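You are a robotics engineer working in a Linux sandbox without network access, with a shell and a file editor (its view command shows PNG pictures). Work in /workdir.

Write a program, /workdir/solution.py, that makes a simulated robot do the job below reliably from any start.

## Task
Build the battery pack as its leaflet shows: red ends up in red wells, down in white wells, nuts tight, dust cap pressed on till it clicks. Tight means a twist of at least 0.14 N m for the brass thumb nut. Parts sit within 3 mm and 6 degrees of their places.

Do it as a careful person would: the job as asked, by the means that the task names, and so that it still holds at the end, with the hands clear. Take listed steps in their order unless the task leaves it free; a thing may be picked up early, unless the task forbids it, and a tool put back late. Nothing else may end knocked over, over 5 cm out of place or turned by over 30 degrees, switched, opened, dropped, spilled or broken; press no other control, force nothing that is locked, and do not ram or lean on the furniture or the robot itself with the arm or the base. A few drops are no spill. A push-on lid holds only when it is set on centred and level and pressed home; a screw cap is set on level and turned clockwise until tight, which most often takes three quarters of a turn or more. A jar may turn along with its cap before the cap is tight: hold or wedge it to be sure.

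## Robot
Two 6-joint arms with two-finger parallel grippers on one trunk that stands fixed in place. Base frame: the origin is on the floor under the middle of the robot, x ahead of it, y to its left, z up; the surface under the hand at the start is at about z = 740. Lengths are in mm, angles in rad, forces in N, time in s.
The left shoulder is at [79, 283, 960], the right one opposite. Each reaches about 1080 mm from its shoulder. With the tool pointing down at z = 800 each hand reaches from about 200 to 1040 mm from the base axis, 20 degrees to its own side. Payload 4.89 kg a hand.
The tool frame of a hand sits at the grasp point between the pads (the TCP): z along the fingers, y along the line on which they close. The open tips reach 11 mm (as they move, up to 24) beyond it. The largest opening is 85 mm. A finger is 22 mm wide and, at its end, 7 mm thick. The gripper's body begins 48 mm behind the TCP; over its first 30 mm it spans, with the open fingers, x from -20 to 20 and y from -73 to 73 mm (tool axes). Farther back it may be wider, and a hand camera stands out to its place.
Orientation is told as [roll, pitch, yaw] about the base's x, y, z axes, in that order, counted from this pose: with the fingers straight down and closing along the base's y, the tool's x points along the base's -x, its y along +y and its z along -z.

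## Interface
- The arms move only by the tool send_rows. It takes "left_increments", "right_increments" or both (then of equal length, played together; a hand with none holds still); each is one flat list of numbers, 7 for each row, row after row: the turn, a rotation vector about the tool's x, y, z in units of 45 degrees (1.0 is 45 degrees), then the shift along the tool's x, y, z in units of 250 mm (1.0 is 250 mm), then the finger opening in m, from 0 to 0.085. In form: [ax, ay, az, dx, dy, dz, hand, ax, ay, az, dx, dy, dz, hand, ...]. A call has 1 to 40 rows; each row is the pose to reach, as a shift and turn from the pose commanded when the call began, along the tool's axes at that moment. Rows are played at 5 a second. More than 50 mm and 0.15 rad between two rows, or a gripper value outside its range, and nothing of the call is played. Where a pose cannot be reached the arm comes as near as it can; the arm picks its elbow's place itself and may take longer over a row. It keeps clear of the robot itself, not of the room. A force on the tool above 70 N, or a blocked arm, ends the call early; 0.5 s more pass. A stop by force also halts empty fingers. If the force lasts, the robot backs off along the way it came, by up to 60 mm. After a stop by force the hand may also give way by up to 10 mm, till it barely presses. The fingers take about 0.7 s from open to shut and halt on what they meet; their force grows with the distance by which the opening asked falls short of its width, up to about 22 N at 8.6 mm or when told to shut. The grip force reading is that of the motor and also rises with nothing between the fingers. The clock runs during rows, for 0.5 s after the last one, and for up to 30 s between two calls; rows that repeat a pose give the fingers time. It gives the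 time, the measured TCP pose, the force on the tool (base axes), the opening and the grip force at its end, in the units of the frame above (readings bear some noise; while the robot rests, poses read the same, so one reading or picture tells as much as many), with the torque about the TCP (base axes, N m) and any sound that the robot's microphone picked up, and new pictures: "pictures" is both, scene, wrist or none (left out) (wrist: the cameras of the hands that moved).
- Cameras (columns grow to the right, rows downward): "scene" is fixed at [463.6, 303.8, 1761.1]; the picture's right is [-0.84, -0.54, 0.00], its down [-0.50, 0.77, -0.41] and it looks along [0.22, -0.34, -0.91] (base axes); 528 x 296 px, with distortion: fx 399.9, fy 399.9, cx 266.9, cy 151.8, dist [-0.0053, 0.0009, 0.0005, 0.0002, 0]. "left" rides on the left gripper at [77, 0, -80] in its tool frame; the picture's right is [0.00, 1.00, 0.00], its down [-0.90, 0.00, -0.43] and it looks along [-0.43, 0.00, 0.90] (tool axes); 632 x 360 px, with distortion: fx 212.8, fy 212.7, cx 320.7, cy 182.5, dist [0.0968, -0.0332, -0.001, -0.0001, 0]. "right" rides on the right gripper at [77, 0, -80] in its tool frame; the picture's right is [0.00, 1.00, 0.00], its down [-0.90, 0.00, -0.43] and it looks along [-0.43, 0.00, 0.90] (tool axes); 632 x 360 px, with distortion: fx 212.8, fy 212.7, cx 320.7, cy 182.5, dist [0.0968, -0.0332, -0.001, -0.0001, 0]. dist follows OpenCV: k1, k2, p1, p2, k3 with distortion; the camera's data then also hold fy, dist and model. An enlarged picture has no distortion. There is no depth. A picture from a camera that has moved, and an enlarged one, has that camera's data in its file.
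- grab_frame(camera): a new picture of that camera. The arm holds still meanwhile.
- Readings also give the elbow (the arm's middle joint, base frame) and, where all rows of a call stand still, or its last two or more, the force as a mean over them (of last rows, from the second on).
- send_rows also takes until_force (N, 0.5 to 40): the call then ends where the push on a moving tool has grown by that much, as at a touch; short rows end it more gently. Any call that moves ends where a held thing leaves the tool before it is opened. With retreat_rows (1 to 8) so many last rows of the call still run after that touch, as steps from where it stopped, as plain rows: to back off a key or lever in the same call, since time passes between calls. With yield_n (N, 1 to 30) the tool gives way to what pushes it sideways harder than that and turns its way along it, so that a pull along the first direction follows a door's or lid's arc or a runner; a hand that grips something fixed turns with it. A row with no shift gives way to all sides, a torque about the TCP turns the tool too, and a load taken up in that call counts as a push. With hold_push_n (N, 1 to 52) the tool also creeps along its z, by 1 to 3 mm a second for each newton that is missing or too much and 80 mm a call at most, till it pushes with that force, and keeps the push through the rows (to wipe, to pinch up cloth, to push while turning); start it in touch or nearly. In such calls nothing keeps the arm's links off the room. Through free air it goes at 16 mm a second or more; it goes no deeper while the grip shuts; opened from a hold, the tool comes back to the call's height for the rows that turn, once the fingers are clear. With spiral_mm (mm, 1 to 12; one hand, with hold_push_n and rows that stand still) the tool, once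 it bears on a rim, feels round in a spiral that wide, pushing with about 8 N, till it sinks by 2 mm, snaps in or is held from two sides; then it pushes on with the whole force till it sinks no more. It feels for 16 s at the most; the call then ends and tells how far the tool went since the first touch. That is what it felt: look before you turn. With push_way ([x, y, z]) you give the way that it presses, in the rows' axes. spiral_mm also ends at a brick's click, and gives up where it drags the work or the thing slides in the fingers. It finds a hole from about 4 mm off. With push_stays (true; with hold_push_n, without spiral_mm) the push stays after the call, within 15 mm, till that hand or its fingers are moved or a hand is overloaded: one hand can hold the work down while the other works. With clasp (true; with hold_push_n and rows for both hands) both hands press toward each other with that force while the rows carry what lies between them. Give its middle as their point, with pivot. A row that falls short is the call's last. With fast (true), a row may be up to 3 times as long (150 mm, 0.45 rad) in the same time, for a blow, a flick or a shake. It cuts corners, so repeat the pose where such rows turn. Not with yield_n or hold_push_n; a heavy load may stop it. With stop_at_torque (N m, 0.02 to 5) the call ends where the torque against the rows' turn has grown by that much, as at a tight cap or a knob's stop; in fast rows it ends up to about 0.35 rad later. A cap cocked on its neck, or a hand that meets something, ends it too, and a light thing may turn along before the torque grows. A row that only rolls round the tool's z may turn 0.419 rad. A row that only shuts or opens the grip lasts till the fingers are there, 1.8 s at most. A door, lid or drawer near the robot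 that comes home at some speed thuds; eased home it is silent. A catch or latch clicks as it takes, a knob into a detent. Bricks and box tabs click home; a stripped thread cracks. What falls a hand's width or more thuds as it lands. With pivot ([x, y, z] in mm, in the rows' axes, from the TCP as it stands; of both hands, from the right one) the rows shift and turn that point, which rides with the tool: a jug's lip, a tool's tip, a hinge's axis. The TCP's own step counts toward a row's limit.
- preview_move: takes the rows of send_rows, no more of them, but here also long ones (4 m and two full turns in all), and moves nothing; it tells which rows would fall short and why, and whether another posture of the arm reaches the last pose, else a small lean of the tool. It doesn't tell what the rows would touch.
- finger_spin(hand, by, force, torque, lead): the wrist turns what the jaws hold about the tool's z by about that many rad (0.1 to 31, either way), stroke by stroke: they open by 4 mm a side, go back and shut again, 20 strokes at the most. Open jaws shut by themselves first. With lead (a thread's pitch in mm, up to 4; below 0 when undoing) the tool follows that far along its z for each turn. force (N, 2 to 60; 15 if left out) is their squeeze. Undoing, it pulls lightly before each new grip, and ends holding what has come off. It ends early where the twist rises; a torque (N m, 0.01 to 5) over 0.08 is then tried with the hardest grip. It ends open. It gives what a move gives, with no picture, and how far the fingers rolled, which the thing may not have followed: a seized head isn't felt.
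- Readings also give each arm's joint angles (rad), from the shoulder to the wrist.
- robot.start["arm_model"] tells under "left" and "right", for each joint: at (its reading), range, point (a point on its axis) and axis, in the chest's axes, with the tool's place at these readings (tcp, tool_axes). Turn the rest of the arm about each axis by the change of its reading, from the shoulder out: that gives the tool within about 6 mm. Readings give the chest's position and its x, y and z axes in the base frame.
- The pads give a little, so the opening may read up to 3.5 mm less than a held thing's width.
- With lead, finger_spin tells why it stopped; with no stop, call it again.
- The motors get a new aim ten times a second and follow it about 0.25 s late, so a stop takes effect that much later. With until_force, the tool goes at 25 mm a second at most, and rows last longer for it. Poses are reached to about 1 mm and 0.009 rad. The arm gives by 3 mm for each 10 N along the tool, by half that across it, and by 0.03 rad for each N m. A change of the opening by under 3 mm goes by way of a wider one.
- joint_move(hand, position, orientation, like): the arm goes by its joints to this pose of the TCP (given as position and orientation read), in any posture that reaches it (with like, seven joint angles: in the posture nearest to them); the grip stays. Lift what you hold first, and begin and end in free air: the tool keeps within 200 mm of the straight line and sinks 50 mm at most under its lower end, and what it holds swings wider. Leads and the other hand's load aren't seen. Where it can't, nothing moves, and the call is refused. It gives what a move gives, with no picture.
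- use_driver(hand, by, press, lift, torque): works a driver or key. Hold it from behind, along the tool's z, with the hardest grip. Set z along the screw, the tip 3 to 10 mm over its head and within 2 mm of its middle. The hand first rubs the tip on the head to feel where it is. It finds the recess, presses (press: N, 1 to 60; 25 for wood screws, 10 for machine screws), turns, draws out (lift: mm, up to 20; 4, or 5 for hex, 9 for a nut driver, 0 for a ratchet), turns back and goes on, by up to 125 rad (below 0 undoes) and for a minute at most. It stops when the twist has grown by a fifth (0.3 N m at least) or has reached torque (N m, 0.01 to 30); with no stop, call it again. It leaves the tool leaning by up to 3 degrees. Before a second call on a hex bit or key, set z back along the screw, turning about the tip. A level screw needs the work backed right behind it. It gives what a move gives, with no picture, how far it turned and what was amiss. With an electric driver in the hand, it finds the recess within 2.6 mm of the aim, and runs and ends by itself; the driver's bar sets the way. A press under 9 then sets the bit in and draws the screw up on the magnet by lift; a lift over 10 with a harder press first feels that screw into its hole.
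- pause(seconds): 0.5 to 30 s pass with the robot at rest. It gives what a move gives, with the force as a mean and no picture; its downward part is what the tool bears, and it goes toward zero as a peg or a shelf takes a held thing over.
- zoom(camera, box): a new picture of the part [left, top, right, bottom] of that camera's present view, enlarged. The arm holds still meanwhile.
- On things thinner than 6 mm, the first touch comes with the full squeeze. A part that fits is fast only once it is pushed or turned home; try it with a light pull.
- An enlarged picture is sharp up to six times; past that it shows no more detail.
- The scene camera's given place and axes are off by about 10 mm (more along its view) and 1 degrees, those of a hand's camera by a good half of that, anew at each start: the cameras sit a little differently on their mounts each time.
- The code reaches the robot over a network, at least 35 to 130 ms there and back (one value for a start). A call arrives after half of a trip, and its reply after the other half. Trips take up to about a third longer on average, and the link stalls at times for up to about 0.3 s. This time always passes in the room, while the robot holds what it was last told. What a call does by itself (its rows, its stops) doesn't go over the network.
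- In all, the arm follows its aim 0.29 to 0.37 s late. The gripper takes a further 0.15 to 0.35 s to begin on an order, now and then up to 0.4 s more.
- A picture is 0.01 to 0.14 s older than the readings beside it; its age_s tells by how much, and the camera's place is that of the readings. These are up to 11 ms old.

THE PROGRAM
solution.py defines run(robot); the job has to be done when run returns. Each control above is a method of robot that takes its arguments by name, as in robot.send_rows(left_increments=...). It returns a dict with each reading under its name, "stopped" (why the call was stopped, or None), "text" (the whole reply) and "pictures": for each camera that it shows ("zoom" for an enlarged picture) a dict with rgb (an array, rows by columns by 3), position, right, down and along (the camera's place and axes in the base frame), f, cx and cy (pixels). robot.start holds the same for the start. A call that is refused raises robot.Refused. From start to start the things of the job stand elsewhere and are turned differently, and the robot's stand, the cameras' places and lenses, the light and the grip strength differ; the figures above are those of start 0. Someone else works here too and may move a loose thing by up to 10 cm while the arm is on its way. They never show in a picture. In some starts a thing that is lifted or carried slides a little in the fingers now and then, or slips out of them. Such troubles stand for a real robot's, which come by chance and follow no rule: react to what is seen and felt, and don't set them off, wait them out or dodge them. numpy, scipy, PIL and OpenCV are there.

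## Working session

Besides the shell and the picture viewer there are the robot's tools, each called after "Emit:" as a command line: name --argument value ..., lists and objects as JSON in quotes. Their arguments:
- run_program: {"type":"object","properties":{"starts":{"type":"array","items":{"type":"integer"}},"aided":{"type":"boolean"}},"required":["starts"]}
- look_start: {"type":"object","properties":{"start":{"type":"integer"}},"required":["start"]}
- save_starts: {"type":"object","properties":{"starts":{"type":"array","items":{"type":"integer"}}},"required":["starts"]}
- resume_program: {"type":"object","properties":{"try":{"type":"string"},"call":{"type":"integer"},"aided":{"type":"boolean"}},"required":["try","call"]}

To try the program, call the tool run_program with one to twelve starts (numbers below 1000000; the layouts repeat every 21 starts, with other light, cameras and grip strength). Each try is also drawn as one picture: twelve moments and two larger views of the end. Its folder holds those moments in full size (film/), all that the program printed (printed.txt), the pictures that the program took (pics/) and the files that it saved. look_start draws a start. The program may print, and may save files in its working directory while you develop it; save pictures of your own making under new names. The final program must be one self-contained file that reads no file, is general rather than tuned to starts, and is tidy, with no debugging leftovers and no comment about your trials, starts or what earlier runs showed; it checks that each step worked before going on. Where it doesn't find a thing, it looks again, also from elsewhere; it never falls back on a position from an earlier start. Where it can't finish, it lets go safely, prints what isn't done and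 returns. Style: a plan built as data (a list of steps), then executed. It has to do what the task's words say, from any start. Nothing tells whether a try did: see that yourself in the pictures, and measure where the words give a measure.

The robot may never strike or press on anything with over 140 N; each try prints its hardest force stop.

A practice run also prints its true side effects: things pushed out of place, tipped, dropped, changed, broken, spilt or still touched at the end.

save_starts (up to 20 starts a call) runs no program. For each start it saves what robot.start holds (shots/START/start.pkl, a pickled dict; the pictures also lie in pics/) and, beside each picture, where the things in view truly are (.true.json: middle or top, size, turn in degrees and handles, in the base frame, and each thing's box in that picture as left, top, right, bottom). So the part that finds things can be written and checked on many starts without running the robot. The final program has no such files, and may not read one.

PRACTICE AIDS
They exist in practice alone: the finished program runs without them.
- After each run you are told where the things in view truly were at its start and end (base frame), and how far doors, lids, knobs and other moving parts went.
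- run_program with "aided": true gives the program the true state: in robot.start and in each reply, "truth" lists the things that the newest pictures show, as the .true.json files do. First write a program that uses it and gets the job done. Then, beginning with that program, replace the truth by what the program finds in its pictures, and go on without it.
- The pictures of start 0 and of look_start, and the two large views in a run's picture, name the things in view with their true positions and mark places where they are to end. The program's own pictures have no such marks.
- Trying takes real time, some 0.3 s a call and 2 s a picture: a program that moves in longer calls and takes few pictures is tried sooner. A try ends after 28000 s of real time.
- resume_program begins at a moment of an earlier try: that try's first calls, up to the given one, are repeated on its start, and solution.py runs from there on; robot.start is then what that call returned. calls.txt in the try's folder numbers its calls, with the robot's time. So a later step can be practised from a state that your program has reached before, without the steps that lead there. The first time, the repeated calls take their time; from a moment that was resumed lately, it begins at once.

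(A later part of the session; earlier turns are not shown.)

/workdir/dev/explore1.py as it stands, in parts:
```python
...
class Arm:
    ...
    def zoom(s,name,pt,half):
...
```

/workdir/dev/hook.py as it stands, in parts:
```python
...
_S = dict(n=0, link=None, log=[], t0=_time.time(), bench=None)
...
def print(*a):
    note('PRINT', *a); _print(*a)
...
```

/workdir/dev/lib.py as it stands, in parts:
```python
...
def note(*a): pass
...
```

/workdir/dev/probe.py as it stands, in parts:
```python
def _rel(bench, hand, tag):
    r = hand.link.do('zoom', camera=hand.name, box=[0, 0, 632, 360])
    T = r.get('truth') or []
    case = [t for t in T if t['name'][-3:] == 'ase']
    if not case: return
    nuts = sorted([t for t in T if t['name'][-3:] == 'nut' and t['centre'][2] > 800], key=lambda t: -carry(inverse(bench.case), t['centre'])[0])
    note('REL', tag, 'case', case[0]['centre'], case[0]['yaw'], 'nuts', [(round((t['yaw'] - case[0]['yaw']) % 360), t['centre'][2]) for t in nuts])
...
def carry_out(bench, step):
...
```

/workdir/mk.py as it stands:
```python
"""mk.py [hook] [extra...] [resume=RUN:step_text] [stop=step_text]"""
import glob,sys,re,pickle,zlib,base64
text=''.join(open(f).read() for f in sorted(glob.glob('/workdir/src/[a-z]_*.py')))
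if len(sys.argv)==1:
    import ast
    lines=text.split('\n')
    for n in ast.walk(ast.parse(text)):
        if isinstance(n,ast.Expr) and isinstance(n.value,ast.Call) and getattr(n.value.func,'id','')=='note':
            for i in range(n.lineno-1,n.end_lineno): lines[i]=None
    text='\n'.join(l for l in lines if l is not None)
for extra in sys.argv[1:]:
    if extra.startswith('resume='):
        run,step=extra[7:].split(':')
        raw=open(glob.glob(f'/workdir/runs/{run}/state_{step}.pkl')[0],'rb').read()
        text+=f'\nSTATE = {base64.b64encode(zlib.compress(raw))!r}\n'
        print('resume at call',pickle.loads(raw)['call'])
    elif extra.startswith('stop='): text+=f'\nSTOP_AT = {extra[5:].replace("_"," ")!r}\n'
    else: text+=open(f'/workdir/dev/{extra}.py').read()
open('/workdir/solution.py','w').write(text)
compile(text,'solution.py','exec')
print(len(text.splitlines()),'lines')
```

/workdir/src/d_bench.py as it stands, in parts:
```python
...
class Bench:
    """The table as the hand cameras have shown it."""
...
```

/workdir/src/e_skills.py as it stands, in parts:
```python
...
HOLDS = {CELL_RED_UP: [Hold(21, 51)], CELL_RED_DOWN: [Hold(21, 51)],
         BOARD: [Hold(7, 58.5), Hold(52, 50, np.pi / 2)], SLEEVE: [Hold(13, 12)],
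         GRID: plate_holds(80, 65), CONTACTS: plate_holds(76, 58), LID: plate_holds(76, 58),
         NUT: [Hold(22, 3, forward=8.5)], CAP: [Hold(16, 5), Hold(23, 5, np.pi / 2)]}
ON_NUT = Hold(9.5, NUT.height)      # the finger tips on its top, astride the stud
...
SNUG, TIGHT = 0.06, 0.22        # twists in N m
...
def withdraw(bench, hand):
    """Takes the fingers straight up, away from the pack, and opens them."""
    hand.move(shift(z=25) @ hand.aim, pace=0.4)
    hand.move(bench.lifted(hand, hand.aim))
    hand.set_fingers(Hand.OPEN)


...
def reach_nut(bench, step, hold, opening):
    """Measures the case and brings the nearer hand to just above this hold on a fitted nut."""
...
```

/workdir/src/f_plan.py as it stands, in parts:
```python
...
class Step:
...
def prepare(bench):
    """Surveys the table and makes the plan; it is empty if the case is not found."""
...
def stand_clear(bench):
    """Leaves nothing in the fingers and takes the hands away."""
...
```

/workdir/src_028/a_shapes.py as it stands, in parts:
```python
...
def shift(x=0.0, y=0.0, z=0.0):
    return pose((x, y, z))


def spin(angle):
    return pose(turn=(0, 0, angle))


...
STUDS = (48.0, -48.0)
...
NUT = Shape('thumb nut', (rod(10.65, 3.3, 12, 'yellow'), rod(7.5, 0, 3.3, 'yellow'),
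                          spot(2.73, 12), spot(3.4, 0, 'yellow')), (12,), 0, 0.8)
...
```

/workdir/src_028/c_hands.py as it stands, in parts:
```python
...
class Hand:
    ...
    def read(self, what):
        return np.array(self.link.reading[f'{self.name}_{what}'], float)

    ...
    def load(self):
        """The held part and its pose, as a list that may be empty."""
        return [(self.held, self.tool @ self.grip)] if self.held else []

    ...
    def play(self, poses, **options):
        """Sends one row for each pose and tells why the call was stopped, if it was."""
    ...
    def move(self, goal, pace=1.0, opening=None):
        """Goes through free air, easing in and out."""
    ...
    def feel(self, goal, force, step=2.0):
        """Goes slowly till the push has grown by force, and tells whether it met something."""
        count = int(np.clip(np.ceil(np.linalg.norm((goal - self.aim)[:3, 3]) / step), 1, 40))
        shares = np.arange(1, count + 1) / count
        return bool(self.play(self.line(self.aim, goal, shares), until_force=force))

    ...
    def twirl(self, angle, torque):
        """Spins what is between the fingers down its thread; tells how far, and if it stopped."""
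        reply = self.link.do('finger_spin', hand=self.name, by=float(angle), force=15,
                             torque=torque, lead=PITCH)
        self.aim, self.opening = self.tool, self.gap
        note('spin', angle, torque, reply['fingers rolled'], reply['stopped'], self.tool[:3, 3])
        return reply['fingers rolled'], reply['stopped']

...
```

```bash
cd /workdir; cp -r src src_029; for s in 37 101 102 103 104 105 106 107 108; do echo "--- $s"; grep "REL\|twisted\|crack" runs/029_start$s/log.txt | sed -e 's/stopped in row \([0-9]*\).*measured one/ROW\1/' -e 's/case \[.*793.0\]//' -e 's/, 837.0//g' | cut -d' ' -f3- | awk '/twisted/{printf "%s | ", $0; next} {print}' | sed -e 's/REL //' -e 's/twisted //g' -e 's/\(ROW[0-9]*\) \[[^]]*\] \[[^]]*\]/\1/g' -e 's/  */ /g' | cut -c1-190; done
```

```text
--- 37
snug nut 2 169.0 nuts [(286), (324)]
snug nut 1 168.0 nuts [(163), (325)]
0.18 ROW17 8.5 | nut 1 to 0.18 N m 168.0 nuts [(142), (325)]
0.24 ROW11 9.4 | nut 2 to 0.24 N m 168.0 nuts [(142), (323)]
0.28 ROW22 9.7 | nut 1 to 0.28 N m 168.0 nuts [(107), (323)]
0.28 ROW11 8.9 | nut 2 to 0.28 N m 168.0 nuts [(107), (323)]
probe 48.0 0.15 False F 28.2 168.0 nuts [(106), (322)]
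probe -48.0 0.15 True F 28.1 168.0 nuts [(106), (322)]
probe -48.0 0.2 False F 27.4 167.0 nuts [(107), (322)]
0.6 None [-0.12 0.36 0.36] [-5.1 -9.1 40.2] 10.4 | strip 48.0 164.0 nuts [(87), (322)]
0.6 None [-0.08 0.31 0.4 ] [ 1.6 -10.3 50.3] 9.7 | strip -48.0 162.0 nuts [(87), (320)]
--- 101
snug nut 2 12.0 nuts [(44), (183)]
snug nut 1 12.0 nuts [(275), (184)]
0.18 ROW37 8.6 | nut 1 to 0.18 N m 11.0 nuts [(197), (184)]
0.24 ROW11 9.1 | nut 2 to 0.24 N m 11.0 nuts [(197), (184)]
0.28 ROW26 9.6 | nut 1 to 0.28 N m 10.0 nuts [(153), (184)]
0.28 ROW10 6.3 | nut 2 to 0.28 N m 10.0 nuts [(153), (184)]
probe 48.0 0.15 True F 33.1 9.0 nuts [(154), (184)]
probe 48.0 0.2 True F 33.0 10.0 nuts [(151), (184)]
probe 48.0 0.25 True F 32.8 10.0 nuts [(148), (184)]
probe -48.0 0.15 True F 32.7 10.0 nuts [(148), (184)]
probe -48.0 0.2 True F 33.1 10.0 nuts [(148), (184)]
probe -48.0 0.25 False F 33.3 10.0 nuts [(148), (183)]
0.6 None [-0.19 0.39 0.31] [ -0.6 -10. 42.1] 9.9 | strip 48.0 9.0 nuts [(125), (183)]
0.6 None [-0.06 0.4 0.37] [ -0.1 -12.5 48.3] 9.1 | strip -48.0 7.0 nuts [(126), (183)]
--- 102
snug nut 2 -166.0 nuts [(196), (314)]
snug nut 1 -166.0 nuts [(352), (314)]
0.18 None [0.01 0.3 0.13] [-3.4 5.4 39.2] 9.6 | 0.18 ROW12 9.6 | nut 1 to 0.18 N m -168.0 nuts [(255), (315)]
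0.24 ROW11 8.9 | nut 2 to 0.24 N m -168.0 nuts [(255), (315)]
0.28 ROW24 7.7 | nut 1 to 0.28 N m -169.0 nuts [(217), (315)]
0.28 ROW11 9.0 | nut 2 to 0.28 N m -169.0 nuts [(217), (315)]
probe 48.0 0.15 True F 26.3 -169.0 nuts [(216), (314)]
probe 48.0 0.2 False F 26.6 -170.0 nuts [(215), (315)]
probe -48.0 0.15 False F 26.4 -170.0 nuts [(215), (314)]
0.6 None [0.04 0.25 0.26] [ -3. -10.8 40.4] 10.4 | strip 48.0 -171.0 nuts [(191), (314)]
0.6 None [0.07 0.38 0.3 ] [ 0.6 -9.6 45.1] 9.3 | strip -48.0 -172.0 nuts [(191), (313)]
--- 103
snug nut 2 -29.0 nuts [(46), (167)]
snug nut 1 -29.0 nuts [(233), (167)]
0.18 None [0.01 0.35 0.18] [-4.7 2.1 39.7] 9.0 | 0.18 ROW11 9.0 | nut 1 to 0.18 N m -30.0 nuts [(135), (167)]
0.24 ROW10 8.1 | nut 2 to 0.24 N m -29.0 nuts [(134), (166)]
0.28 ROW26 8.0 | nut 1 to 0.28 N m -30.0 nuts [(89), (167)]
0.28 ROW11 9.7 | nut 2 to 0.28 N m -30.0 nuts [(90), (167)]
probe 48.0 0.15 True F 43.6 -30.0 nuts [(89), (167)]
probe 48.0 0.2 True F 43.6 -30.0 nuts [(90), (167)]
probe 48.0 0.25 True F 43.7 -31.0 nuts [(84), (167)]
probe -48.0 0.15 True F 43.7 -30.0 nuts [(83), (167)]
probe -48.0 0.2 True F 43.7 -30.0 nuts [(83), (167)]
probe -48.0 0.25 True F 43.7 -30.0 nuts [(83), (167)]
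0.6 None [-0.07 0.23 0.3 ] [-3. -3.7 38.3] 8.8 | strip 48.0 -32.0 nuts [(57), (167)]
0.6 None [0.01 0.41 0.41] [-2.8 -8.4 49.6] 9.2 | strip -48.0 -34.0 nuts [(56), (167)]
--- 104
snug nut 2 -92.0 nuts [(294), (1)]
snug nut 1 -92.0 nuts [(144), (1)]
0.18 ROW29 9.5 | nut 1 to 0.18 N m -93.0 nuts [(89), (1)]
0.24 ROW10 9.4 | nut 2 to 0.24 N m -93.0 nuts [(89), (1)]
0.28 ROW20 8.3 | nut 1 to 0.28 N m -94.0 nuts [(59), (2)]
0.28 ROW11 9.9 | nut 2 to 0.28 N m -93.0 nuts [(59), (1)]
probe 48.0 0.15 True F 41.0 -93.0 nuts [(59), (1)]
probe 48.0 0.2 True F 41.3 -94.0 nuts [(61), (2)]
probe 48.0 0.25 True F 41.0 -94.0 nuts [(60), (2)]
probe -48.0 0.15 True F 40.6 -94.0 nuts [(60), (2)]
probe -48.0 0.2 True F 41.0 -95.0 nuts [(59), (2)]
probe -48.0 0.25 True F 40.8 -95.0 nuts [(59), (2)]
0.6 None [-0.23 0.3 0.31] [ 1. -7. 41.5] 9.2 | strip 48.0 -97.0 nuts [(42), (2)]
0.6 None [-0.26 0.46 0.36] [ -0.2 -11.7 50.1] 10.8 | strip -48.0 -98.0 nuts [(42), (1)]
--- 105
snug nut 2 -91.0 nuts [(56), (155)]
snug nut 1 -91.0 nuts [(234), (155)]
0.18 ROW26 7.6 | nut 1 to 0.18 N m -91.0 nuts [(186), (154)]
0.24 ROW10 8.7 | nut 2 to 0.24 N m -91.0 nuts [(186), (154)]
0.28 ROW17 9.7 | nut 1 to 0.28 N m -92.0 nuts [(165), (155)]
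0.28 ROW10 8.9 | nut 2 to 0.28 N m -92.0 nuts [(165), (155)]
probe 48.0 0.15 True F 33.4 -91.0 nuts [(165), (154)]
probe 48.0 0.2 True F 33.6 -93.0 nuts [(165), (155)]
probe 48.0 0.25 False F 33.8 -93.0 nuts [(164), (155)]
probe -48.0 0.15 True F 33.3 -92.0 nuts [(163), (154)]
probe -48.0 0.2 True F 33.9 -92.0 nuts [(163), (155)]
probe -48.0 0.25 False F 34.1 -100.0 nuts [(164), (154)]
0.6 None [-0.25 0.26 0.31] [ 2.4 -8.1 39.5] 9.3 | strip 48.0 -102.0 nuts [(153), (154)]
0.6 None [-0.3 0.34 0.4 ] [ 5.5 -10.8 50.5] 10.9 | strip -48.0 -103.0 nuts [(153), (154)]
--- 106
snug nut 2 10.0 nuts [(105), (36)]
snug nut 1 10.0 nuts [(1), (37)]
0.18 ROW20 5.0 | nut 1 to 0.18 N m 9.0 nuts [(333), (37)]
0.24 ROW11 9.2 | nut 2 to 0.24 N m 9.0 nuts [(333), (32)]
0.28 ROW21 9.1 | nut 1 to 0.28 N m 8.0 nuts [(305), (33)]
0.28 ROW11 9.4 | nut 2 to 0.28 N m 8.0 nuts [(305), (32)]
probe 48.0 0.15 True F 35.0 8.0 nuts [(303), (31)]
probe 48.0 0.2 True F 34.5 8.0 nuts [(301), (32)]
probe 48.0 0.25 False F 34.8 8.0 nuts [(298), (31)]
probe -48.0 0.15 True F 34.7 8.0 nuts [(298), (32)]
probe -48.0 0.2 True F 34.6 8.0 nuts [(298), (32)]
probe -48.0 0.25 False F 34.7 7.0 nuts [(298), (31)]
0.6 None [-0.1 0.27 0.28] [-1.7 -6. 40.3] 11.3 | strip 48.0 6.0 nuts [(281), (31)]
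0.6 None [-0.25 0.42 0.35] [ 4.3 -8.8 48.2] 10.1 | strip -48.0 3.0 nuts [(281), (20)]
--- 107
snug nut 2 -172.0 nuts [(214), (1)]
snug nut 1 -172.0 nuts [(348), (1)]
0.18 ROW34 9.3 | nut 1 to 0.18 N m -172.0 nuts [(276), (1)]
0.24 ROW10 4.5 | nut 2 to 0.24 N m -173.0 nuts [(277), (2)]
0.28 ROW26 9.1 | nut 1 to 0.28 N m -173.0 nuts [(230), (1)]
0.28 ROW11 9.8 | nut 2 to 0.28 N m -174.0 nuts [(231), (2)]
probe 48.0 0.15 True F 38.2 -173.0 nuts [(231), (1)]
probe 48.0 0.2 True F 37.7 -174.0 nuts [(232), (2)]
probe 48.0 0.25 False F 37.9 -174.0 nuts [(230), (1)]
probe -48.0 0.15 True F 38.3 -174.0 nuts [(230), (2)]
probe -48.0 0.2 True F 37.9 -174.0 nuts [(230), (2)]
probe -48.0 0.25 True F 37.3 -174.0 nuts [(230), (2)]
0.6 None [-0.27 0.21 0.34] [ 6.5 -8.9 39.4] 10.6 | strip 48.0 -175.0 nuts [(210), (1)]
0.6 None [-0.27 0.36 0.38] [ 2.6 -8.2 49.5] 9.4 | strip -48.0 -178.0 nuts [(211), (2)]
--- 108
snug nut 2 -88.0 nuts [(72), (335)]
snug nut 1 -89.0 nuts [(248), (336)]
0.18 None [0.13 0.32 0.14] [-6.7 0.4 34.8] 7.3 | 0.18 ROW17 8.4 | nut 1 to 0.18 N m -90.0 nuts [(136), (335)]
0.24 ROW11 10.7 | nut 2 to 0.24 N m -90.0 nuts [(136), (335)]
0.28 ROW23 9.6 | nut 1 to 0.28 N m -91.0 nuts [(101), (336)]
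0.28 ROW11 9.3 | nut 2 to 0.28 N m -91.0 nuts [(101), (336)]
probe 48.0 0.15 True F 36.7 -91.0 nuts [(100), (336)]
probe 48.0 0.2 True F 37.0 -91.0 nuts [(98), (336)]
probe 48.0 0.25 True F 36.9 -91.0 nuts [(94), (335)]
probe -48.0 0.15 True F 36.2 -92.0 nuts [(94), (335)]
probe -48.0 0.2 True F 36.9 -92.0 nuts [(94), (336)]
probe -48.0 0.25 False F 37.1 -94.0 nuts [(95), (335)]
0.6 None [-0.08 0.3 0.3 ] [-1.4 -7.3 39.5] 8.8 | strip 48.0 -96.0 nuts [(70), (335)]
0.6 ROW13 9.7 | strip -48.0 -96.0 nuts [(70), (335)]
```

```bash
cd /workdir && grep -n "STOP" runs/029_start108/log.txt | grep -v "torque" | cut -c1-220; awk '/== sleeve 2/{f=1} /== cell grid/{f=0} f' runs/029_start108/log.txt | cut -c1-200;  awk '/== thumb nut 1/{f=1} /== thumb nut 2/{f=0} f' runs/029_start108/log.txt | cut -c1-200; grep -n "70 N\|force" runs/029_start108/calls.txt | grep -v until_force | head
```

```text
330:1780.4 c800 STOP stopped in row 13 (left hand): the force on the tool passed its limit at 70 N (the readings are from after the stop); the commanded pose is now the measured one
 600.3 c322 == sleeve 2
 600.3 c322 grasp left sleeve at [768. 234.] cost 1.8 yaw -1.57 lean 0 w 13 tilt 0.00 rise 0.0
 604.7 c325 #50 v69 part 0.91 sup 1.00/173 at [769.1  233.35 740.  ] d [ 1.1  -0.65  0.  ] [ 0. -0.  0.]
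 608.8 c328 #51 v70 near 0.99 [-0.09  0.  ] sup 0.99/173 at [768.91 233.34 740.  ] d [-0.19 -0.01  0.  ] [ 0. -0.  0.]
 614.5 c331 gap 12.7 [ 0.13  0.   34.7 ] [ 0.13  1.73 34.7 ]
 616.3 c332 DROP sleeve [768.4  235.03 762.8 ] 0.3 None
 617.8 c333 PRINT sleeve 2: the sleeve slipped out of the fingers
 670.4 c358 #52 v78 seek [770. 234. 756.] fill 0.37 tilt 0.00 sup 0.77/816 at [769.46 235.16 740.7 ] d [ -0.54   1.16 -15.3 ] [ 0.03 -0.29 62.02]
 670.4 c358   truth [(769, 236, 756, 33, 0), (655, 92, 776, 174, 0)]
 670.4 c358   found [769.4  235.12 756.  ] 0.0 False
 670.4 c358 grasp left sleeve at [769.4  235.12] cost 1.5 yaw -1.54 lean 0 w 13 tilt 0.00 rise 0.0
 690.6 c364 #53 v80 near 0.95 [-0.13 -0.03] sup 0.99/173 at [769.1  234.89 740.  ] d [-0.35  0.16  0.  ] [-0. -0. -0.]
 696.4 c367 gap 12.8 [ 0.71  0.   36.  ] [ 0.64  0.11 36.  ]
 705.8 c372 #54 v81 grip sup 0.73/97 at [660.12  -6.97 861.3 ] d [ 0.48 -0.22 -0.  ] [-0. -0.  0.]
 705.8 c373 #55 v82 case sup 0.91/351 at [657.34  43.51 740.  ] d [0.41 0.01 0.  ] [-0. -0. -0.]
 710.3 c376 from [-0.67 -0.33 90.1 ]
 712.0 c377 peck [0. 0.] to [-0.89 -0.31 84.7 ] True [-0.7  1.2  0.2] [ 0.01  0.03 -0.02]
 713.0 c378 rub [ 0.28 -0.11]
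 714.4 c379 from [-1.86 -1.   86.89]
 715.8 c380 peck [-0.9 -0.5] to [-0.94 -0.04 84.5 ] True [ 0.   0.1 -0.6] [0.   0.03 0.  ]
 716.9 c381 rub [0.62 0.38]
 718.3 c382 from [-1.76 -0.5  86.8 ]
 719.6 c383 peck [-0.6  0.2] to [-0.47 -0.59 84.6 ] True [-1.   0.9  0.1] [0.03 0.01 0.01]
 720.7 c384 rub [1.44 1.98]
 722.1 c385 from [-1.35 -1.85 86.4 ]
 723.4 c386 peck [-0.5 -0.7] to [-0.51 -0.85 84.5 ] True [-2.1 -0.4  0.1] [0.03 0.04 0.  ]
 724.5 c387 rub [0.39 0.32]
 725.9 c388 from [-1.66 -0.44 85.8 ]
 727.1 c389 peck [-0.4 -0.8] to [-1.06 -0.46 84.8 ] True [0.3 0.2 0.2] [ 0.02 -0.04 -0.02]
 728.2 c390 rub [0.69 0.77]
 729.7 c391 from [-0.85 -0.84 86.8 ]
 738.4 c392 peck [-1.  -0.4] to [-0.45 -1.    7.8 ] False [-1.2 -0.3 -0.5] [-0.04  0.01  0.01]
 745.7 c397 #56 v83 case sup 0.89/307 at [657.77  42.75 740.  ] d [-0.79 -0.4  -0.  ] [-0.   -0.    0.45]
 745.7 c398 #57 v84 seated sup 0.99/143 at [660.82  -5.17 761.75] d [0.01 0.5  1.74] [ 0.14 -0.   -0.  ]
 935.8 c505 == thumb nut 1
 935.8 c505 grasp right thumb nut at [ 590. -242.] cost 0.1 yaw -0.00 lean 0 w 22 tilt 0.00 rise 0.0
 942.7 c508 #78 v105 part 0.87 sup 1.00/104 at [ 591.4  -242.41  740.  ] d [ 1.4  -0.41 -0.  ] [-0.  0.  0.]
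 946.9 c511 #79 v106 near 0.99 [0.2  0.11] sup 0.99/104 at [ 591.69 -242.28  740.  ] d [0.29 0.14 0.  ] [0. 0. 0.]
 951.7 c514 gap 21.9 [ 0.46  0.   26.89] [ 0.36  1.24 26.89]
 955.9 c516 SOUND heard thud
 955.9 c516 DROP thumb nut [ 590.68 -241.8   864.41] 0.0 None
 957.7 c517 PRINT thumb nut 1: the thumb nut slipped out of the fingers
1005.3 c541 #80 v114 seek [ 588. -242.  746.] fill 1.09 tilt 0.02 sup 0.85/586 at [ 588.24 -241.22  740.82] d [ 0.24  0.78 -5.18] [ 0.73  1.3  71.89]
1005.3 c541   truth [(786, -288, 746, -161, 0), (588, -241, 746, 83, 0)]
1005.3 c541   found [ 588.38 -241.2   746.  ] 0.0 False
1005.3 c541 grasp right thumb nut at [ 588.38 -241.2 ] cost 0.1 yaw 0.21 lean 0 w 22 tilt 0.00 rise 0.0
1023.8 c547 #81 v116 near 1.00 [0.16 0.03] sup 0.97/104 at [ 589.  -240.7  740. ] d [ 0.67 -0.44  0.  ] [0. 0. 0.]
1028.9 c550 gap 22.1 [ 0.35  0.   26.9 ] [ 0.54  0.   26.9 ]
1039.2 c555 #82 v117 grip sup 0.95/129 at [654.99  90.85 861.49] d [ 0.13  0.13 -0.  ] [-0.  0.  0.]
1039.2 c556 #83 v118 case sup 0.92/168 at [657.66  42.75 740.  ] d [ 0.1  -0.04 -0.  ] [-0.    0.    0.23]
1043.4 c559 from [-0.04  0.64 17.4 ]
1045.2 c560 peck [0. 0.] to [ 0.48 -0.6  13.  ] True [ 0.5  0.5 -0.7] [0.07 0.   0.01]
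1046.2 c561 rub [ 2.45 -0.16]
1047.6 c562 from [-0.7  -0.98 15.31]
1049.1 c563 peck [ 0.8 -0.6] to [ 0.33 -1.11 13.21] True [0.  0.  0.2] [ 0.02  0.06 -0.02]
1050.2 c564 rub [0.44 0.67]
1051.5 c565 from [-0.03 -0.68 16.2 ]
1054.3 c566 peck [ 0.5 -0.8] to [ 0.61 -0.02  4.6 ] True [-0.3  0.   1.6] [ 0.03 -0.01  0.  ]
1124.3 c569 spin 31 0.06 18.326 None [653.9  91.7 859.8]
1186.7 c570 spin 15.446121026090267 0.06 15.446 None [653.4  91.9 857.9]
1191.8 c574 #84 v119 case sup 0.90/156 at [656.14  43.49 740.  ] d [0.83 1.48 0.  ] [ 0.   -0.   -0.85]
1191.8 c575 #85 v120 seated sup 0.90/83 at [653.99  91.4  831.9 ] d [-0.05 -0.17  0.91] [-0.28  0.08 -0.  ]
1191.8 c575 truth [('case', 656, 44, 793, -88, 0), (' lid', 656, 44, 831, 92, 0), (' nut', 654, 92, 837, -15, 0)]
```

```bash
cd /workdir && cat > dev/u5.py <<'E'
import pickle,sys,glob,numpy as np
for run in sys.argv[1:]:
    V=pickle.load(open(f'runs/{run}/views.pkl','rb'))
    print(run)
    last=None
    for i,v in enumerate(V):
        T=v['truth'] or []
        T=T['things'] if isinstance(T,dict) else T
        case=[t for t in T if t['name'][-3:]=='ase']
        nuts=[t for t in T if t['name'][-3:]=='nut' and t['centre'][2]>800]
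        if case: cy=case[0]['yaw']
        if nuts:
            s=[(t['centre'][2], round((t['yaw']-cy)%360),t['tilt']) for t in nuts]+[(t['name'][-9:],t['centre'][2],t['tilt']) for t in T if t['name'][-3:] in('lid','ase') or 'contact' in t['name']]
            if s!=last: print('  ',i,'c',v.get('call'),v['held'],cy,s)
            last=s
print(nuts[0] if nuts else T[0])
E
python3 dev/u5.py 011_start0 011_start3 011_start4 011_start6 011_start7 | cut -c1-220 | head -70; cat runs/012_start4/log.txt | tail -50 | cut -c1-220
```

```text
011_start0
   98 c 429 NUT -91.0 [(867.0, 188, 0), ('pack case', 793.0, 0), ('act board', 819.0, 0), (' pack lid', 831.0, 0)]
   100 c 486 None -93.0 [(836.0, 273, 0), ('pack case', 793.0, 0), ('act board', 821.0, 4), (' pack lid', 834.0, 5)]
   105 c 502 NUT -93.0 [(836.0, 273, 0), (867.0, 193, 0), ('pack case', 793.0, 0), ('act board', 821.0, 4), (' pack lid', 834.0, 5)]
   107 c 589 None -93.0 [(836.0, 273, 0), ('pack case', 793.0, 0), ('act board', 822.0, 5), (' pack lid', 834.0, 5)]
   109 c 600 NUT -93.0 [(836.0, 273, 0), (868.0, 132, 0), ('pack case', 793.0, 0), ('act board', 822.0, 5), (' pack lid', 834.0, 5)]
   111 c 685 None -93.0 [(836.0, 272, 0), ('pack case', 793.0, 0), ('act board', 822.0, 5), (' pack lid', 834.0, 5)]
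   113 c 696 NUT -93.0 [(836.0, 272, 0), (868.0, 131, 0), ('pack case', 793.0, 0), ('act board', 822.0, 5), (' pack lid', 834.0, 5)]
   115 c 781 None -93.0 [(836.0, 272, 0), ('pack case', 793.0, 0), ('act board', 822.0, 5), (' pack lid', 834.0, 5)]
   117 c 792 NUT -93.0 [(836.0, 272, 0), (867.0, 130, 0), ('pack case', 793.0, 0), ('act board', 822.0, 5), (' pack lid', 834.0, 5)]
011_start3
   111 c 642 NUT -88.0 [(867.0, 222, 1), ('pack case', 793.0, 0), ('act board', 819.0, 0), (' pack lid', 831.0, 0)]
   113 c 707 None -88.0 [(836.0, 285, 0), ('pack case', 793.0, 0), ('act board', 822.0, 5), (' pack lid', 834.0, 5)]
   119 c 741 NUT -88.0 [(866.0, 335, 0), (836.0, 285, 0), ('pack case', 793.0, 0), ('act board', 822.0, 5), (' pack lid', 834.0, 5)]
   121 c 803 None -89.0 [(844.0, 1, 5), (836.0, 285, 0), ('pack case', 793.0, 0), ('act board', 822.0, 5), (' pack lid', 834.0, 5)]
   127 c 845 None -89.0 [(842.0, 1, 0), (836.0, 284, 0), ('pack case', 793.0, 0), ('act board', 821.0, 3), (' pack lid', 833.0, 3)]
011_start4
   96 c 421 NUT 1.0 [(867.0, 76, 1), ('pack case', 793.0, 0), ('act board', 819.0, 0), (' pack lid', 831.0, 0)]
   98 c 481 None -1.0 [(836.0, 104, 0), ('pack case', 793.0, 0), ('act board', 822.0, 5), (' pack lid', 834.0, 5)]
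   102 c 498 NUT -1.0 [(836.0, 104, 0), (869.0, 104, 0), ('pack case', 793.0, 0), ('act board', 822.0, 5), (' pack lid', 834.0, 5)]
   104 c 555 None -5.0 [(836.0, 103, 0), (845.0, 72, 6), ('pack case', 793.0, 0), ('act board', 822.0, 6), (' pack lid', 835.0, 6)]
011_start6
   98 c 412 NUT 143.0 [(867.0, 244, 0), ('pack case', 793.0, 0), ('act board', 819.0, 0), (' pack lid', 831.0, 0)]
   100 c 469 None 141.0 [(836.0, 19, 0), ('pack case', 793.0, 0), ('act board', 822.0, 5), (' pack lid', 834.0, 5)]
   104 c 484 NUT 141.0 [(836.0, 19, 0), (866.0, 47, 0), ('pack case', 793.0, 0), ('act board', 822.0, 5), (' pack lid', 834.0, 5)]
   106 c 544 None 140.0 [(836.0, 20, 0), (844.0, 81, 5), ('pack case', 793.0, 0), ('act board', 822.0, 5), (' pack lid', 834.0, 5)]
   112 c 570 None 140.0 [(836.0, 21, 0), (844.0, 83, 5), ('pack case', 793.0, 0), ('act board', 822.0, 5), (' pack lid', 834.0, 5)]
011_start7
   96 c 432 NUT -66.0 [(866.0, 193, 1), ('pack case', 793.0, 0), ('act board', 819.0, 0), (' pack lid', 831.0, 0)]
   98 c 489 None -66.0 [(836.0, 243, 0), ('pack case', 793.0, 0), ('act board', 822.0, 5), (' pack lid', 834.0, 5)]
   102 c 504 NUT -66.0 [(866.0, 104, 1), (836.0, 243, 0), ('pack case', 793.0, 0), ('act board', 822.0, 5), (' pack lid', 834.0, 5)]
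   103 c 505 NUT -66.0 [(867.0, 104, 1), (836.0, 243, 0), ('pack case', 793.0, 0), ('act board', 822.0, 5), (' pack lid', 834.0, 5)]
   104 c 562 None -67.0 [(844.0, 9, 5), (836.0, 245, 0), ('pack case', 793.0, 0), ('act board', 822.0, 5), (' pack lid', 834.0, 5)]
{'name': 'brass thumb nut', 'centre': [483.0, 10.0, 844.0], 'size': [22.0, 22.0, 12.0], 'yaw': -58.0, 'tilt': 5, 'foot_top_z': [837.0, 851.0]}
 878.4 c446 gap 22.1 [ 0.42  0.   27.31] [ 0.46 -1.99 27.61]
 886.3 c451 #7 v9 grip sup 0.65/127 at [766.03  35.68 860.88] d [-0.02  0.13 -0.  ] [-0.  0. -0.]
 886.3 c452 #8 v10 case sup 0.64/59 at [716.72  32.6  740.  ] d [ 1.72 -0.51  0.  ] [ 0.   -0.    0.45]
 893.6 c456 peck [0. 0.] from [ 0.62 -1.37 17.89] to [ 0.42 -1.33  4.99] True [0.  0.7 0.4] [-0.11 -0.03 -0.03]
 896.4 c459 placed [('case', 717, 33, 793, 4, 0), (' nut', 669, 30, 838, 103, 0), (' nut', 765, 37, 842, 62, 0)]
 961.9 c461 spin {'by': 31, 'force': 15} -> 17.977 7 z 860.7 gap 33.0 [('case', 718, 33, 793, 2, 0), (' nut', 670, 31, 838, 101, 0), (' nut', 766, 34, 839, 112, 0)]
1023.1 c463 spin {'by': 13.023, 'force': 15} -> 13.02 6 z 859.4 gap 33.0 [('case', 719, 33, 793, 2, 0), (' nut', 671, 32, 838, 101, 0), (' nut', 767, 35, 838, 87, 0)]
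1030.5 c465 spin {'by': 1.0, 'force': 15, 'torque': 0.05} -> 0.995 1 z 859.1 gap 32.5 [('case', 719, 33, 793, 2, 0), (' nut', 671, 32, 838, 101, 0), (' nut', 767, 35, 837, 30, 0)]
1037.9 c467 spin {'by': 1.0, 'force': 15, 'torque': 0.05} -> 0.995 1 z 859.2 gap 32.8 [('case', 719, 34, 793, 2, 0), (' nut', 671, 32, 838, 101, 0), (' nut', 767, 36, 837, -27, 0)]
1052.6 c469 spin {'by': 1.0, 'force': 15, 'torque': 0.05} -> 0.995 2 z 859.4 gap 32.6 [('case', 720, 33, 793, 3, 0), (' nut', 672, 30, 838, 102, 0), (' nut', 768, 36, 837, -85, 0)]
1067.2 c471 spin {'by': 1.0, 'force': 15, 'torque': 0.05} -> 0.995 2 z 859.6 gap 33.1 [('case', 720, 33, 793, 3, 0), (' nut', 672, 30, 838, 102, 0), (' nut', 768, 36, 837, -142, 0)]
1082.2 c473 spin {'by': 1.0, 'force': 15, 'torque': 0.05} -> 0.995 2 z 859.3 gap 33.1 [('case', 720, 33, 793, 3, 0), (' nut', 672, 30, 838, 102, 0), (' nut', 768, 36, 837, 162, 0)]
1097.1 c475 spin {'by': 1.0, 'force': 15, 'torque': 0.05} -> 0.995 2 z 859.4 gap 33.1 [('case', 720, 33, 793, 3, 0), (' nut', 672, 30, 838, 102, 0), (' nut', 768, 36, 837, 104, 0)]
1109.9 c476 STOP the twist at the wrist rose to the torque asked for
1109.9 c477 spin {'by': 1.0, 'force': 15, 'torque': 0.05} -> 0.157 2 z 859.4 gap 33.1 [('case', 720, 33, 793, 3, 0), (' nut', 672, 30, 838, 102, 0), (' nut', 768, 36, 837, 84, 0)]
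1118.4 c481 #9 v21 case sup 0.92/141 at [719.14  33.05 740.  ] d [-2.43 -0.33  0.  ] [-0.    0.    0.19]
1127.5 c484 spin {'by': 1.0, 'force': 15, 'torque': 0.05} -> 0.995 1 z 859.1 gap 32.4 [('case', 720, 33, 793, 3, 0), (' nut', 672, 30, 838, 44, 0), (' nut', 768, 35, 837, 84, 0)]
1134.6 c486 spin {'by': 1.0, 'force': 15, 'torque': 0.05} -> 0.995 1 z 859.0 gap 32.4 [('case', 720, 33, 793, 3, 0), (' nut', 672, 30, 837, -13, 0), (' nut', 768, 35, 837, 84, 0)]
1149.0 c488 spin {'by': 1.0, 'force': 15, 'torque': 0.05} -> 0.995 2 z 858.9 gap 32.4 [('case', 720, 33, 793, 3, 0), (' nut', 672, 30, 837, -71, 0), (' nut', 768, 35, 837, 84, 0)]
1163.9 c490 spin {'by': 1.0, 'force': 15, 'torque': 0.05} -> 0.995 2 z 858.9 gap 32.4 [('case', 720, 33, 793, 3, 0), (' nut', 672, 30, 837, -128, 0), (' nut', 768, 35, 837, 84, 0)]
1178.8 c492 spin {'by': 1.0, 'force': 15, 'torque': 0.05} -> 0.995 2 z 858.8 gap 32.7 [('case', 720, 33, 793, 3, 0), (' nut', 672, 30, 837, 175, 0), (' nut', 767, 36, 837, 84, 0)]
1194.1 c494 spin {'by': 1.0, 'force': 15, 'torque': 0.05} -> 0.995 2 z 858.9 gap 32.7 [('case', 720, 33, 793, 3, 0), (' nut', 672, 30, 837, 119, 0), (' nut', 767, 36, 837, 84, 0)]
1207.1 c495 STOP the twist at the wrist rose to the torque asked for
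1207.1 c496 spin {'by': 1.0, 'force': 15, 'torque': 0.05} -> 0.157 2 z 859.0 gap 32.7 [('case', 720, 33, 793, 3, 0), (' nut', 672, 30, 837, 100, 0), (' nut', 768, 36, 837, 84, 0)]
1210.0 c498 STOP stopped in row 3 (right hand): the torque grew by the amount asked; the commanded pose is now the measured one
1214.6 c503 twist 0.5 0.1 turned -0.090 [np.float64(-0.12), -0.1, -0.06, -0.07] [('case', 720, 33, 793, 3, 0), (' nut', 672, 30, 837, 94, 0), (' nut', 768, 36, 837, 84, 0)]
1217.6 c505 STOP stopped in row 3 (right hand): the torque grew by the amount asked; the commanded pose is now the measured one
1222.2 c510 twist 0.5 0.15 turned -0.108 [np.float64(-0.16), -0.16, -0.11, -0.12] [('case', 720, 33, 793, 3, 0), (' nut', 672, 30, 837, 88, 0), (' nut', 768, 36, 837, 84, 0)]
1243.5 c511 STOP the twist at the wrist rose to the torque asked for
1243.5 c512 spin {'by': 6, 'force': 15, 'torque': 0.2} -> 0.017 2 z 859.2 gap 33.4 [('case', 720, 31, 793, 1, 0), (' nut', 672, 30, 837, 78, 0), (' nut', 768, 32, 837, 81, 0)]
1249.2 c516 #10 v32 case sup 0.65/72 at [719.57  31.2  740.  ] d [-0.34  1.87 -0.  ] [-0.   -0.   -1.99]
1254.4 c519 STOP stopped in row 3 (right hand): the torque grew by the amount asked; the commanded pose is now the measured one
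1259.0 c524 twist 0.5 0.1 turned -0.105 [np.float64(-0.15), -0.1, -0.07, -0.08] [('case', 720, 31, 793, 1, 0), (' nut', 672, 30, 837, 78, 0), (' nut', 768, 32, 837, 75, 0)]
1272.2 c525 STOP the twist at the wrist rose to the torque asked for
1272.2 c526 spin {'by': 6, 'force': 15, 'torque': 0.2} -> 0.279 2 z 858.8 gap 32.8 [('case', 720, 31, 793, 1, 0), (' nut', 672, 30, 837, 78, 0), (' nut', 768, 32, 837, 63, 0)]
1274.9 c528 STOP stopped in row 2 (right hand): the torque grew by the amount asked; the commanded pose is now the measured one
1279.5 c533 twist 0.3 0.15 turned -0.008 [np.float64(-0.19), -0.16, -0.1, -0.13] [('case', 720, 31, 793, 1, 0), (' nut', 672, 30, 837, 78, 0), (' nut', 768, 32, 837, 63, 0)]
1282.1 c535 STOP stopped in row 2 (right hand): the torque grew by the amount asked; the commanded pose is now the measured one
1286.8 c540 twist -0.3 0.1 turned 0.007 [np.float64(0.19), 0.18, 0.13, 0.11] [('case', 720, 31, 793, 1, 0), (' nut', 672, 30, 837, 78, 0), (' nut', 768, 32, 837, 63, 0)]
1291.7 c544 #11 v37 case sup 0.92/119 at [719.69  31.07 740.  ] d [-0.12  0.13 -0.  ] [-0.    0.    0.06]
1296.0 c547 STOP stopped in row 3 (right hand): the torque grew by the amount asked; the commanded pose is now the measured one
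1300.6 c552 twist 0.3 0.15 turned -0.007 [np.float64(-0.17), -0.21, -0.17, -0.12] [('case', 720, 31, 793, 1, 0), (' nut', 672, 30, 837, 77, 0), (' nut', 768, 32, 837, 63, 0)]
1314.8 c553 STOP the twist at the wrist rose to the torque asked for
1314.8 c554 spin {'by': 6, 'force': 40, 'torque': 0.25} -> 0.017 2 z 857.3 gap 32.9 [('case', 720, 21, 793, -12, 0), (' nut', 673, 31, 837, 64, 0), (' nut', 767, 11, 837, 51, 0)]
1317.5 c556 STOP stopped in row 2 (right hand): the torque grew by the amount asked; the commanded pose is now the measured one
1322.1 c561 twist 0.3 0.15 turned -0.010 [np.float64(-0.22), -0.17, -0.15, -0.12] [('case', 720, 21, 793, -12, 0), (' nut', 673, 31, 837, 63, 0), (' nut', 767, 11, 837, 51, 0)]
1324.5 c563 STOP stopped in row 2 (right hand): the torque grew by the amount asked; the commanded pose is now the measured one
1329.2 c568 twist -0.3 0.1 turned 0.008 [np.float64(0.2), 0.14, 0.14, 0.11] [('case', 720, 21, 793, -12, 0), (' nut', 673, 31, 837, 64, 0), (' nut', 767, 11, 837, 50, 0)]
1331.1 c569 == dust cap
1331.1 c569 real 1281 cpu 8
```

```bash
cd /workdir && cat > dev/u6.py <<'E'
import pickle,sys,glob,numpy as np,re
for run in sys.argv[1:]:
    V=pickle.load(open(f'runs/{run}/views.pkl','rb'))
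    start=[]
    for i,v in enumerate(V):
        T=v['truth'] or []
        case=[t for t in T if t['name'][-3:]=='ase']
        if case: cy=case[0]['yaw']
        n=[t for t in T if t['name'][-3:]=='nut' and t['centre'][2]>850]
        k=sum(a=='NUT' and f[2,3]>800 for a,f in v['known'])
        if n and v['held']=='NUT': start=start[:k]+[(n[0]['yaw']-cy)%360]
    out=[]
    for l in open(f'runs/{run}/log.txt'):
        if 'REL' in l and 'probe' not in l:
            y=[int(a) for a in re.findall(r'\((\d+), 83',l)]
            if len(y)==2: out.append(tuple(int((s-a-200)%360+200) for s,a in zip(start,y)))
    print(run,out[1:], re.findall(r'spin 12 0.06 (\S+)',open(f'runs/{run}/log.txt').read()))
E
python3 dev/u6.py $(cd runs; ls -d 029_*)
```

```text
029_start101 [(263, 422), (341, 422), (341, 422), (385, 422), (385, 422), (413, 423), (412, 423)] ['4.817', '2.077']
029_start102 [(337, 337), (434, 336), (434, 336), (472, 336), (472, 336), (498, 337), (498, 338)] ['3.508', '2.827']
029_start103 [(308, 358), (406, 358), (407, 359), (452, 358), (451, 358), (484, 358), (485, 358)] ['3.438', '2.635']
029_start104 [(285, 408), (340, 408), (340, 408), (370, 407), (370, 408), (387, 407), (387, 408)] ['4.695', '1.798']
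029_start105 [(314, 350), (362, 351), (362, 351), (383, 350), (383, 350), (395, 351), (395, 351)] ['3.77', '2.95']
029_start106 [(238, 460), (266, 460), (266, 465), (294, 464), (294, 465), (318, 466), (318, 477)] ['5.149', '1.414']
029_start107 [(359, 348), (431, 348), (430, 347), (477, 348), (476, 347), (497, 348), (496, 347)] ['3.072', '3.281']
029_start108 [(318, 344), (430, 345), (430, 345), (465, 344), (465, 344), (496, 345), (496, 345)] ['2.967', '2.635']
029_start37 [(257, 465), (278, 465), (278, 467), (313, 467), (313, 467), (333, 468), (333, 470)] ['4.835', '1.798']
```

```bash
cd /workdir
python3 - <<'E'
import json,glob
V={101:'A2',103:'A2',105:'A2',38:'A1',40:'A1',104:'A1',107:'C2',31:'C1',37:'C2',35:'C1'}
M={}
for s,v in V.items():
    f=sorted(glob.glob(f'/workdir/runs/02[89]_start{s}/pics/*zoom.json'))
    import pickle
    e=pickle.load(open(sorted(glob.glob(f'/workdir/runs/02[89]_start{s}/views.pkl'))[-1],'rb'))[0]
    print(s,e['pic']['f'],e['pic']['position'])
    M[round(float(e['pic']['f']),2)]=v
print(M)
open('/workdir/dev/diag.py','w').write(f'''

_VARIANTS = {M!r}
'''+'''
def _stroke(bench, hand, goal, twist, angle, push=40):
    start = goal @ spin(-angle / 2)
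    hand.move(shift(z=10) @ start)
    hand.feel(shift(z=-5) @ start, 5)
    n = int(round(abs(angle) / 0.05))
    rows = [hand.aim @ spin(np.sign(angle) * 0.05 * max(0, row - 7)) for row in range(8 + n)]
    stopped = hand.play(rows, hold_push_n=push, stop_at_torque=twist)
    t = hand.read('ft_torque')[2]
    hand.move(shift(z=25) @ hand.aim, pace=0.6)
    _rel(bench, hand, f"{twist} {angle} {(stopped or 'none')[11:17] or t}")
    return stopped
def _strokes(bench, number, todo):
    hand, goal = reach_nut(bench, Step('', None, NUT, shift(STUDS[number - 1], 0, 91)), ON_NUT, ON_NUT.width)
    note('REL -- nut', number)
    for twist, angle, *more in todo:
        for _ in range(2 if angle > 0 else 1):
            if _stroke(bench, hand, goal, twist, angle, *more): break
    withdraw(bench, hand)
def _turn(bench, number, angle):
    hand, goal = reach_nut(bench, Step('', None, NUT, shift(STUDS[number - 1], 0, 91)), HOLDS[NUT][0], 32)
    hand.feel(goal, 4, 3)
    r = hand.twirl(angle, SNUG)
    withdraw(bench, hand)
    _rel(bench, hand, f'turn {number} {r[0]} {bool(r[1])}')
def _run(robot):
    bench = Bench(robot)
    plan = [s for s in prepare(bench) if s.skill in (insert, screw_on)]
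    if list(itertools.dropwhile(lambda step: carry_out(bench, step), plan)): return
    f = _S['log'][0]['pic']['f']
    variant = _VARIANTS[min(_VARIANTS, key=lambda k: abs(k - f))]
    note('REL variant', variant)
    up = [(t, 1.6) for t in (0.12, 0.18, 0.23, 0.28)]
    if variant[0] == 'A':
        _turn(bench, 2, 12); _strokes(bench, 2, up)
        _turn(bench, 1, 12); _strokes(bench, 1, up)
        _strokes(bench, 2, up[-1:])
    else:
        _turn(bench, 2, 1.6); _turn(bench, 1, 3.0); _turn(bench, 2, 1.4)
        for k, t in enumerate((0.08, 0.11, 0.14, 0.17, 0.2, 0.24, 0.28, 0.28)):
            _strokes(bench, 1 + k % 2, [(t, 1.6)])
    x = int(variant[1])
    _strokes(bench, x, [(0.15, -0.2), (0.25, -0.2), (0.6, -0.3, 44), (0.6, -0.5, 44), (0.6, -1.6, 44), (0.6, -1.6, 30)])
    _strokes(bench, 3 - x, [(0.06, -0.2), (0.1, -0.2), (0.15, -0.2), (0.22, -0.2), (0.12, 1.6), (0.24, 1.6)])
    stand_clear(bench)
''')
E
python3 mk.py hook tell probe diag
```

```text
101 316.2 [ 482.3  320.  1138.6]
103 316.2 [ 482.9  320.7 1139.1]
105 316.2 [ 483.5  319.7 1138.6]
38 316.2 [ 482.4  319.8 1139.1]
40 316.2 [ 483.   320.5 1138.9]
104 316.2 [ 483.5  320.2 1139.3]
107 316.2 [ 482.6  320.3 1139.2]
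31 316.2 [ 483.6  320.7 1138.6]
37 316.2 [ 482.1  320.8 1139.2]
35 316.2 [ 482.8  319.9 1138.3]
{316.2: 'C1'}
2430 lines
```

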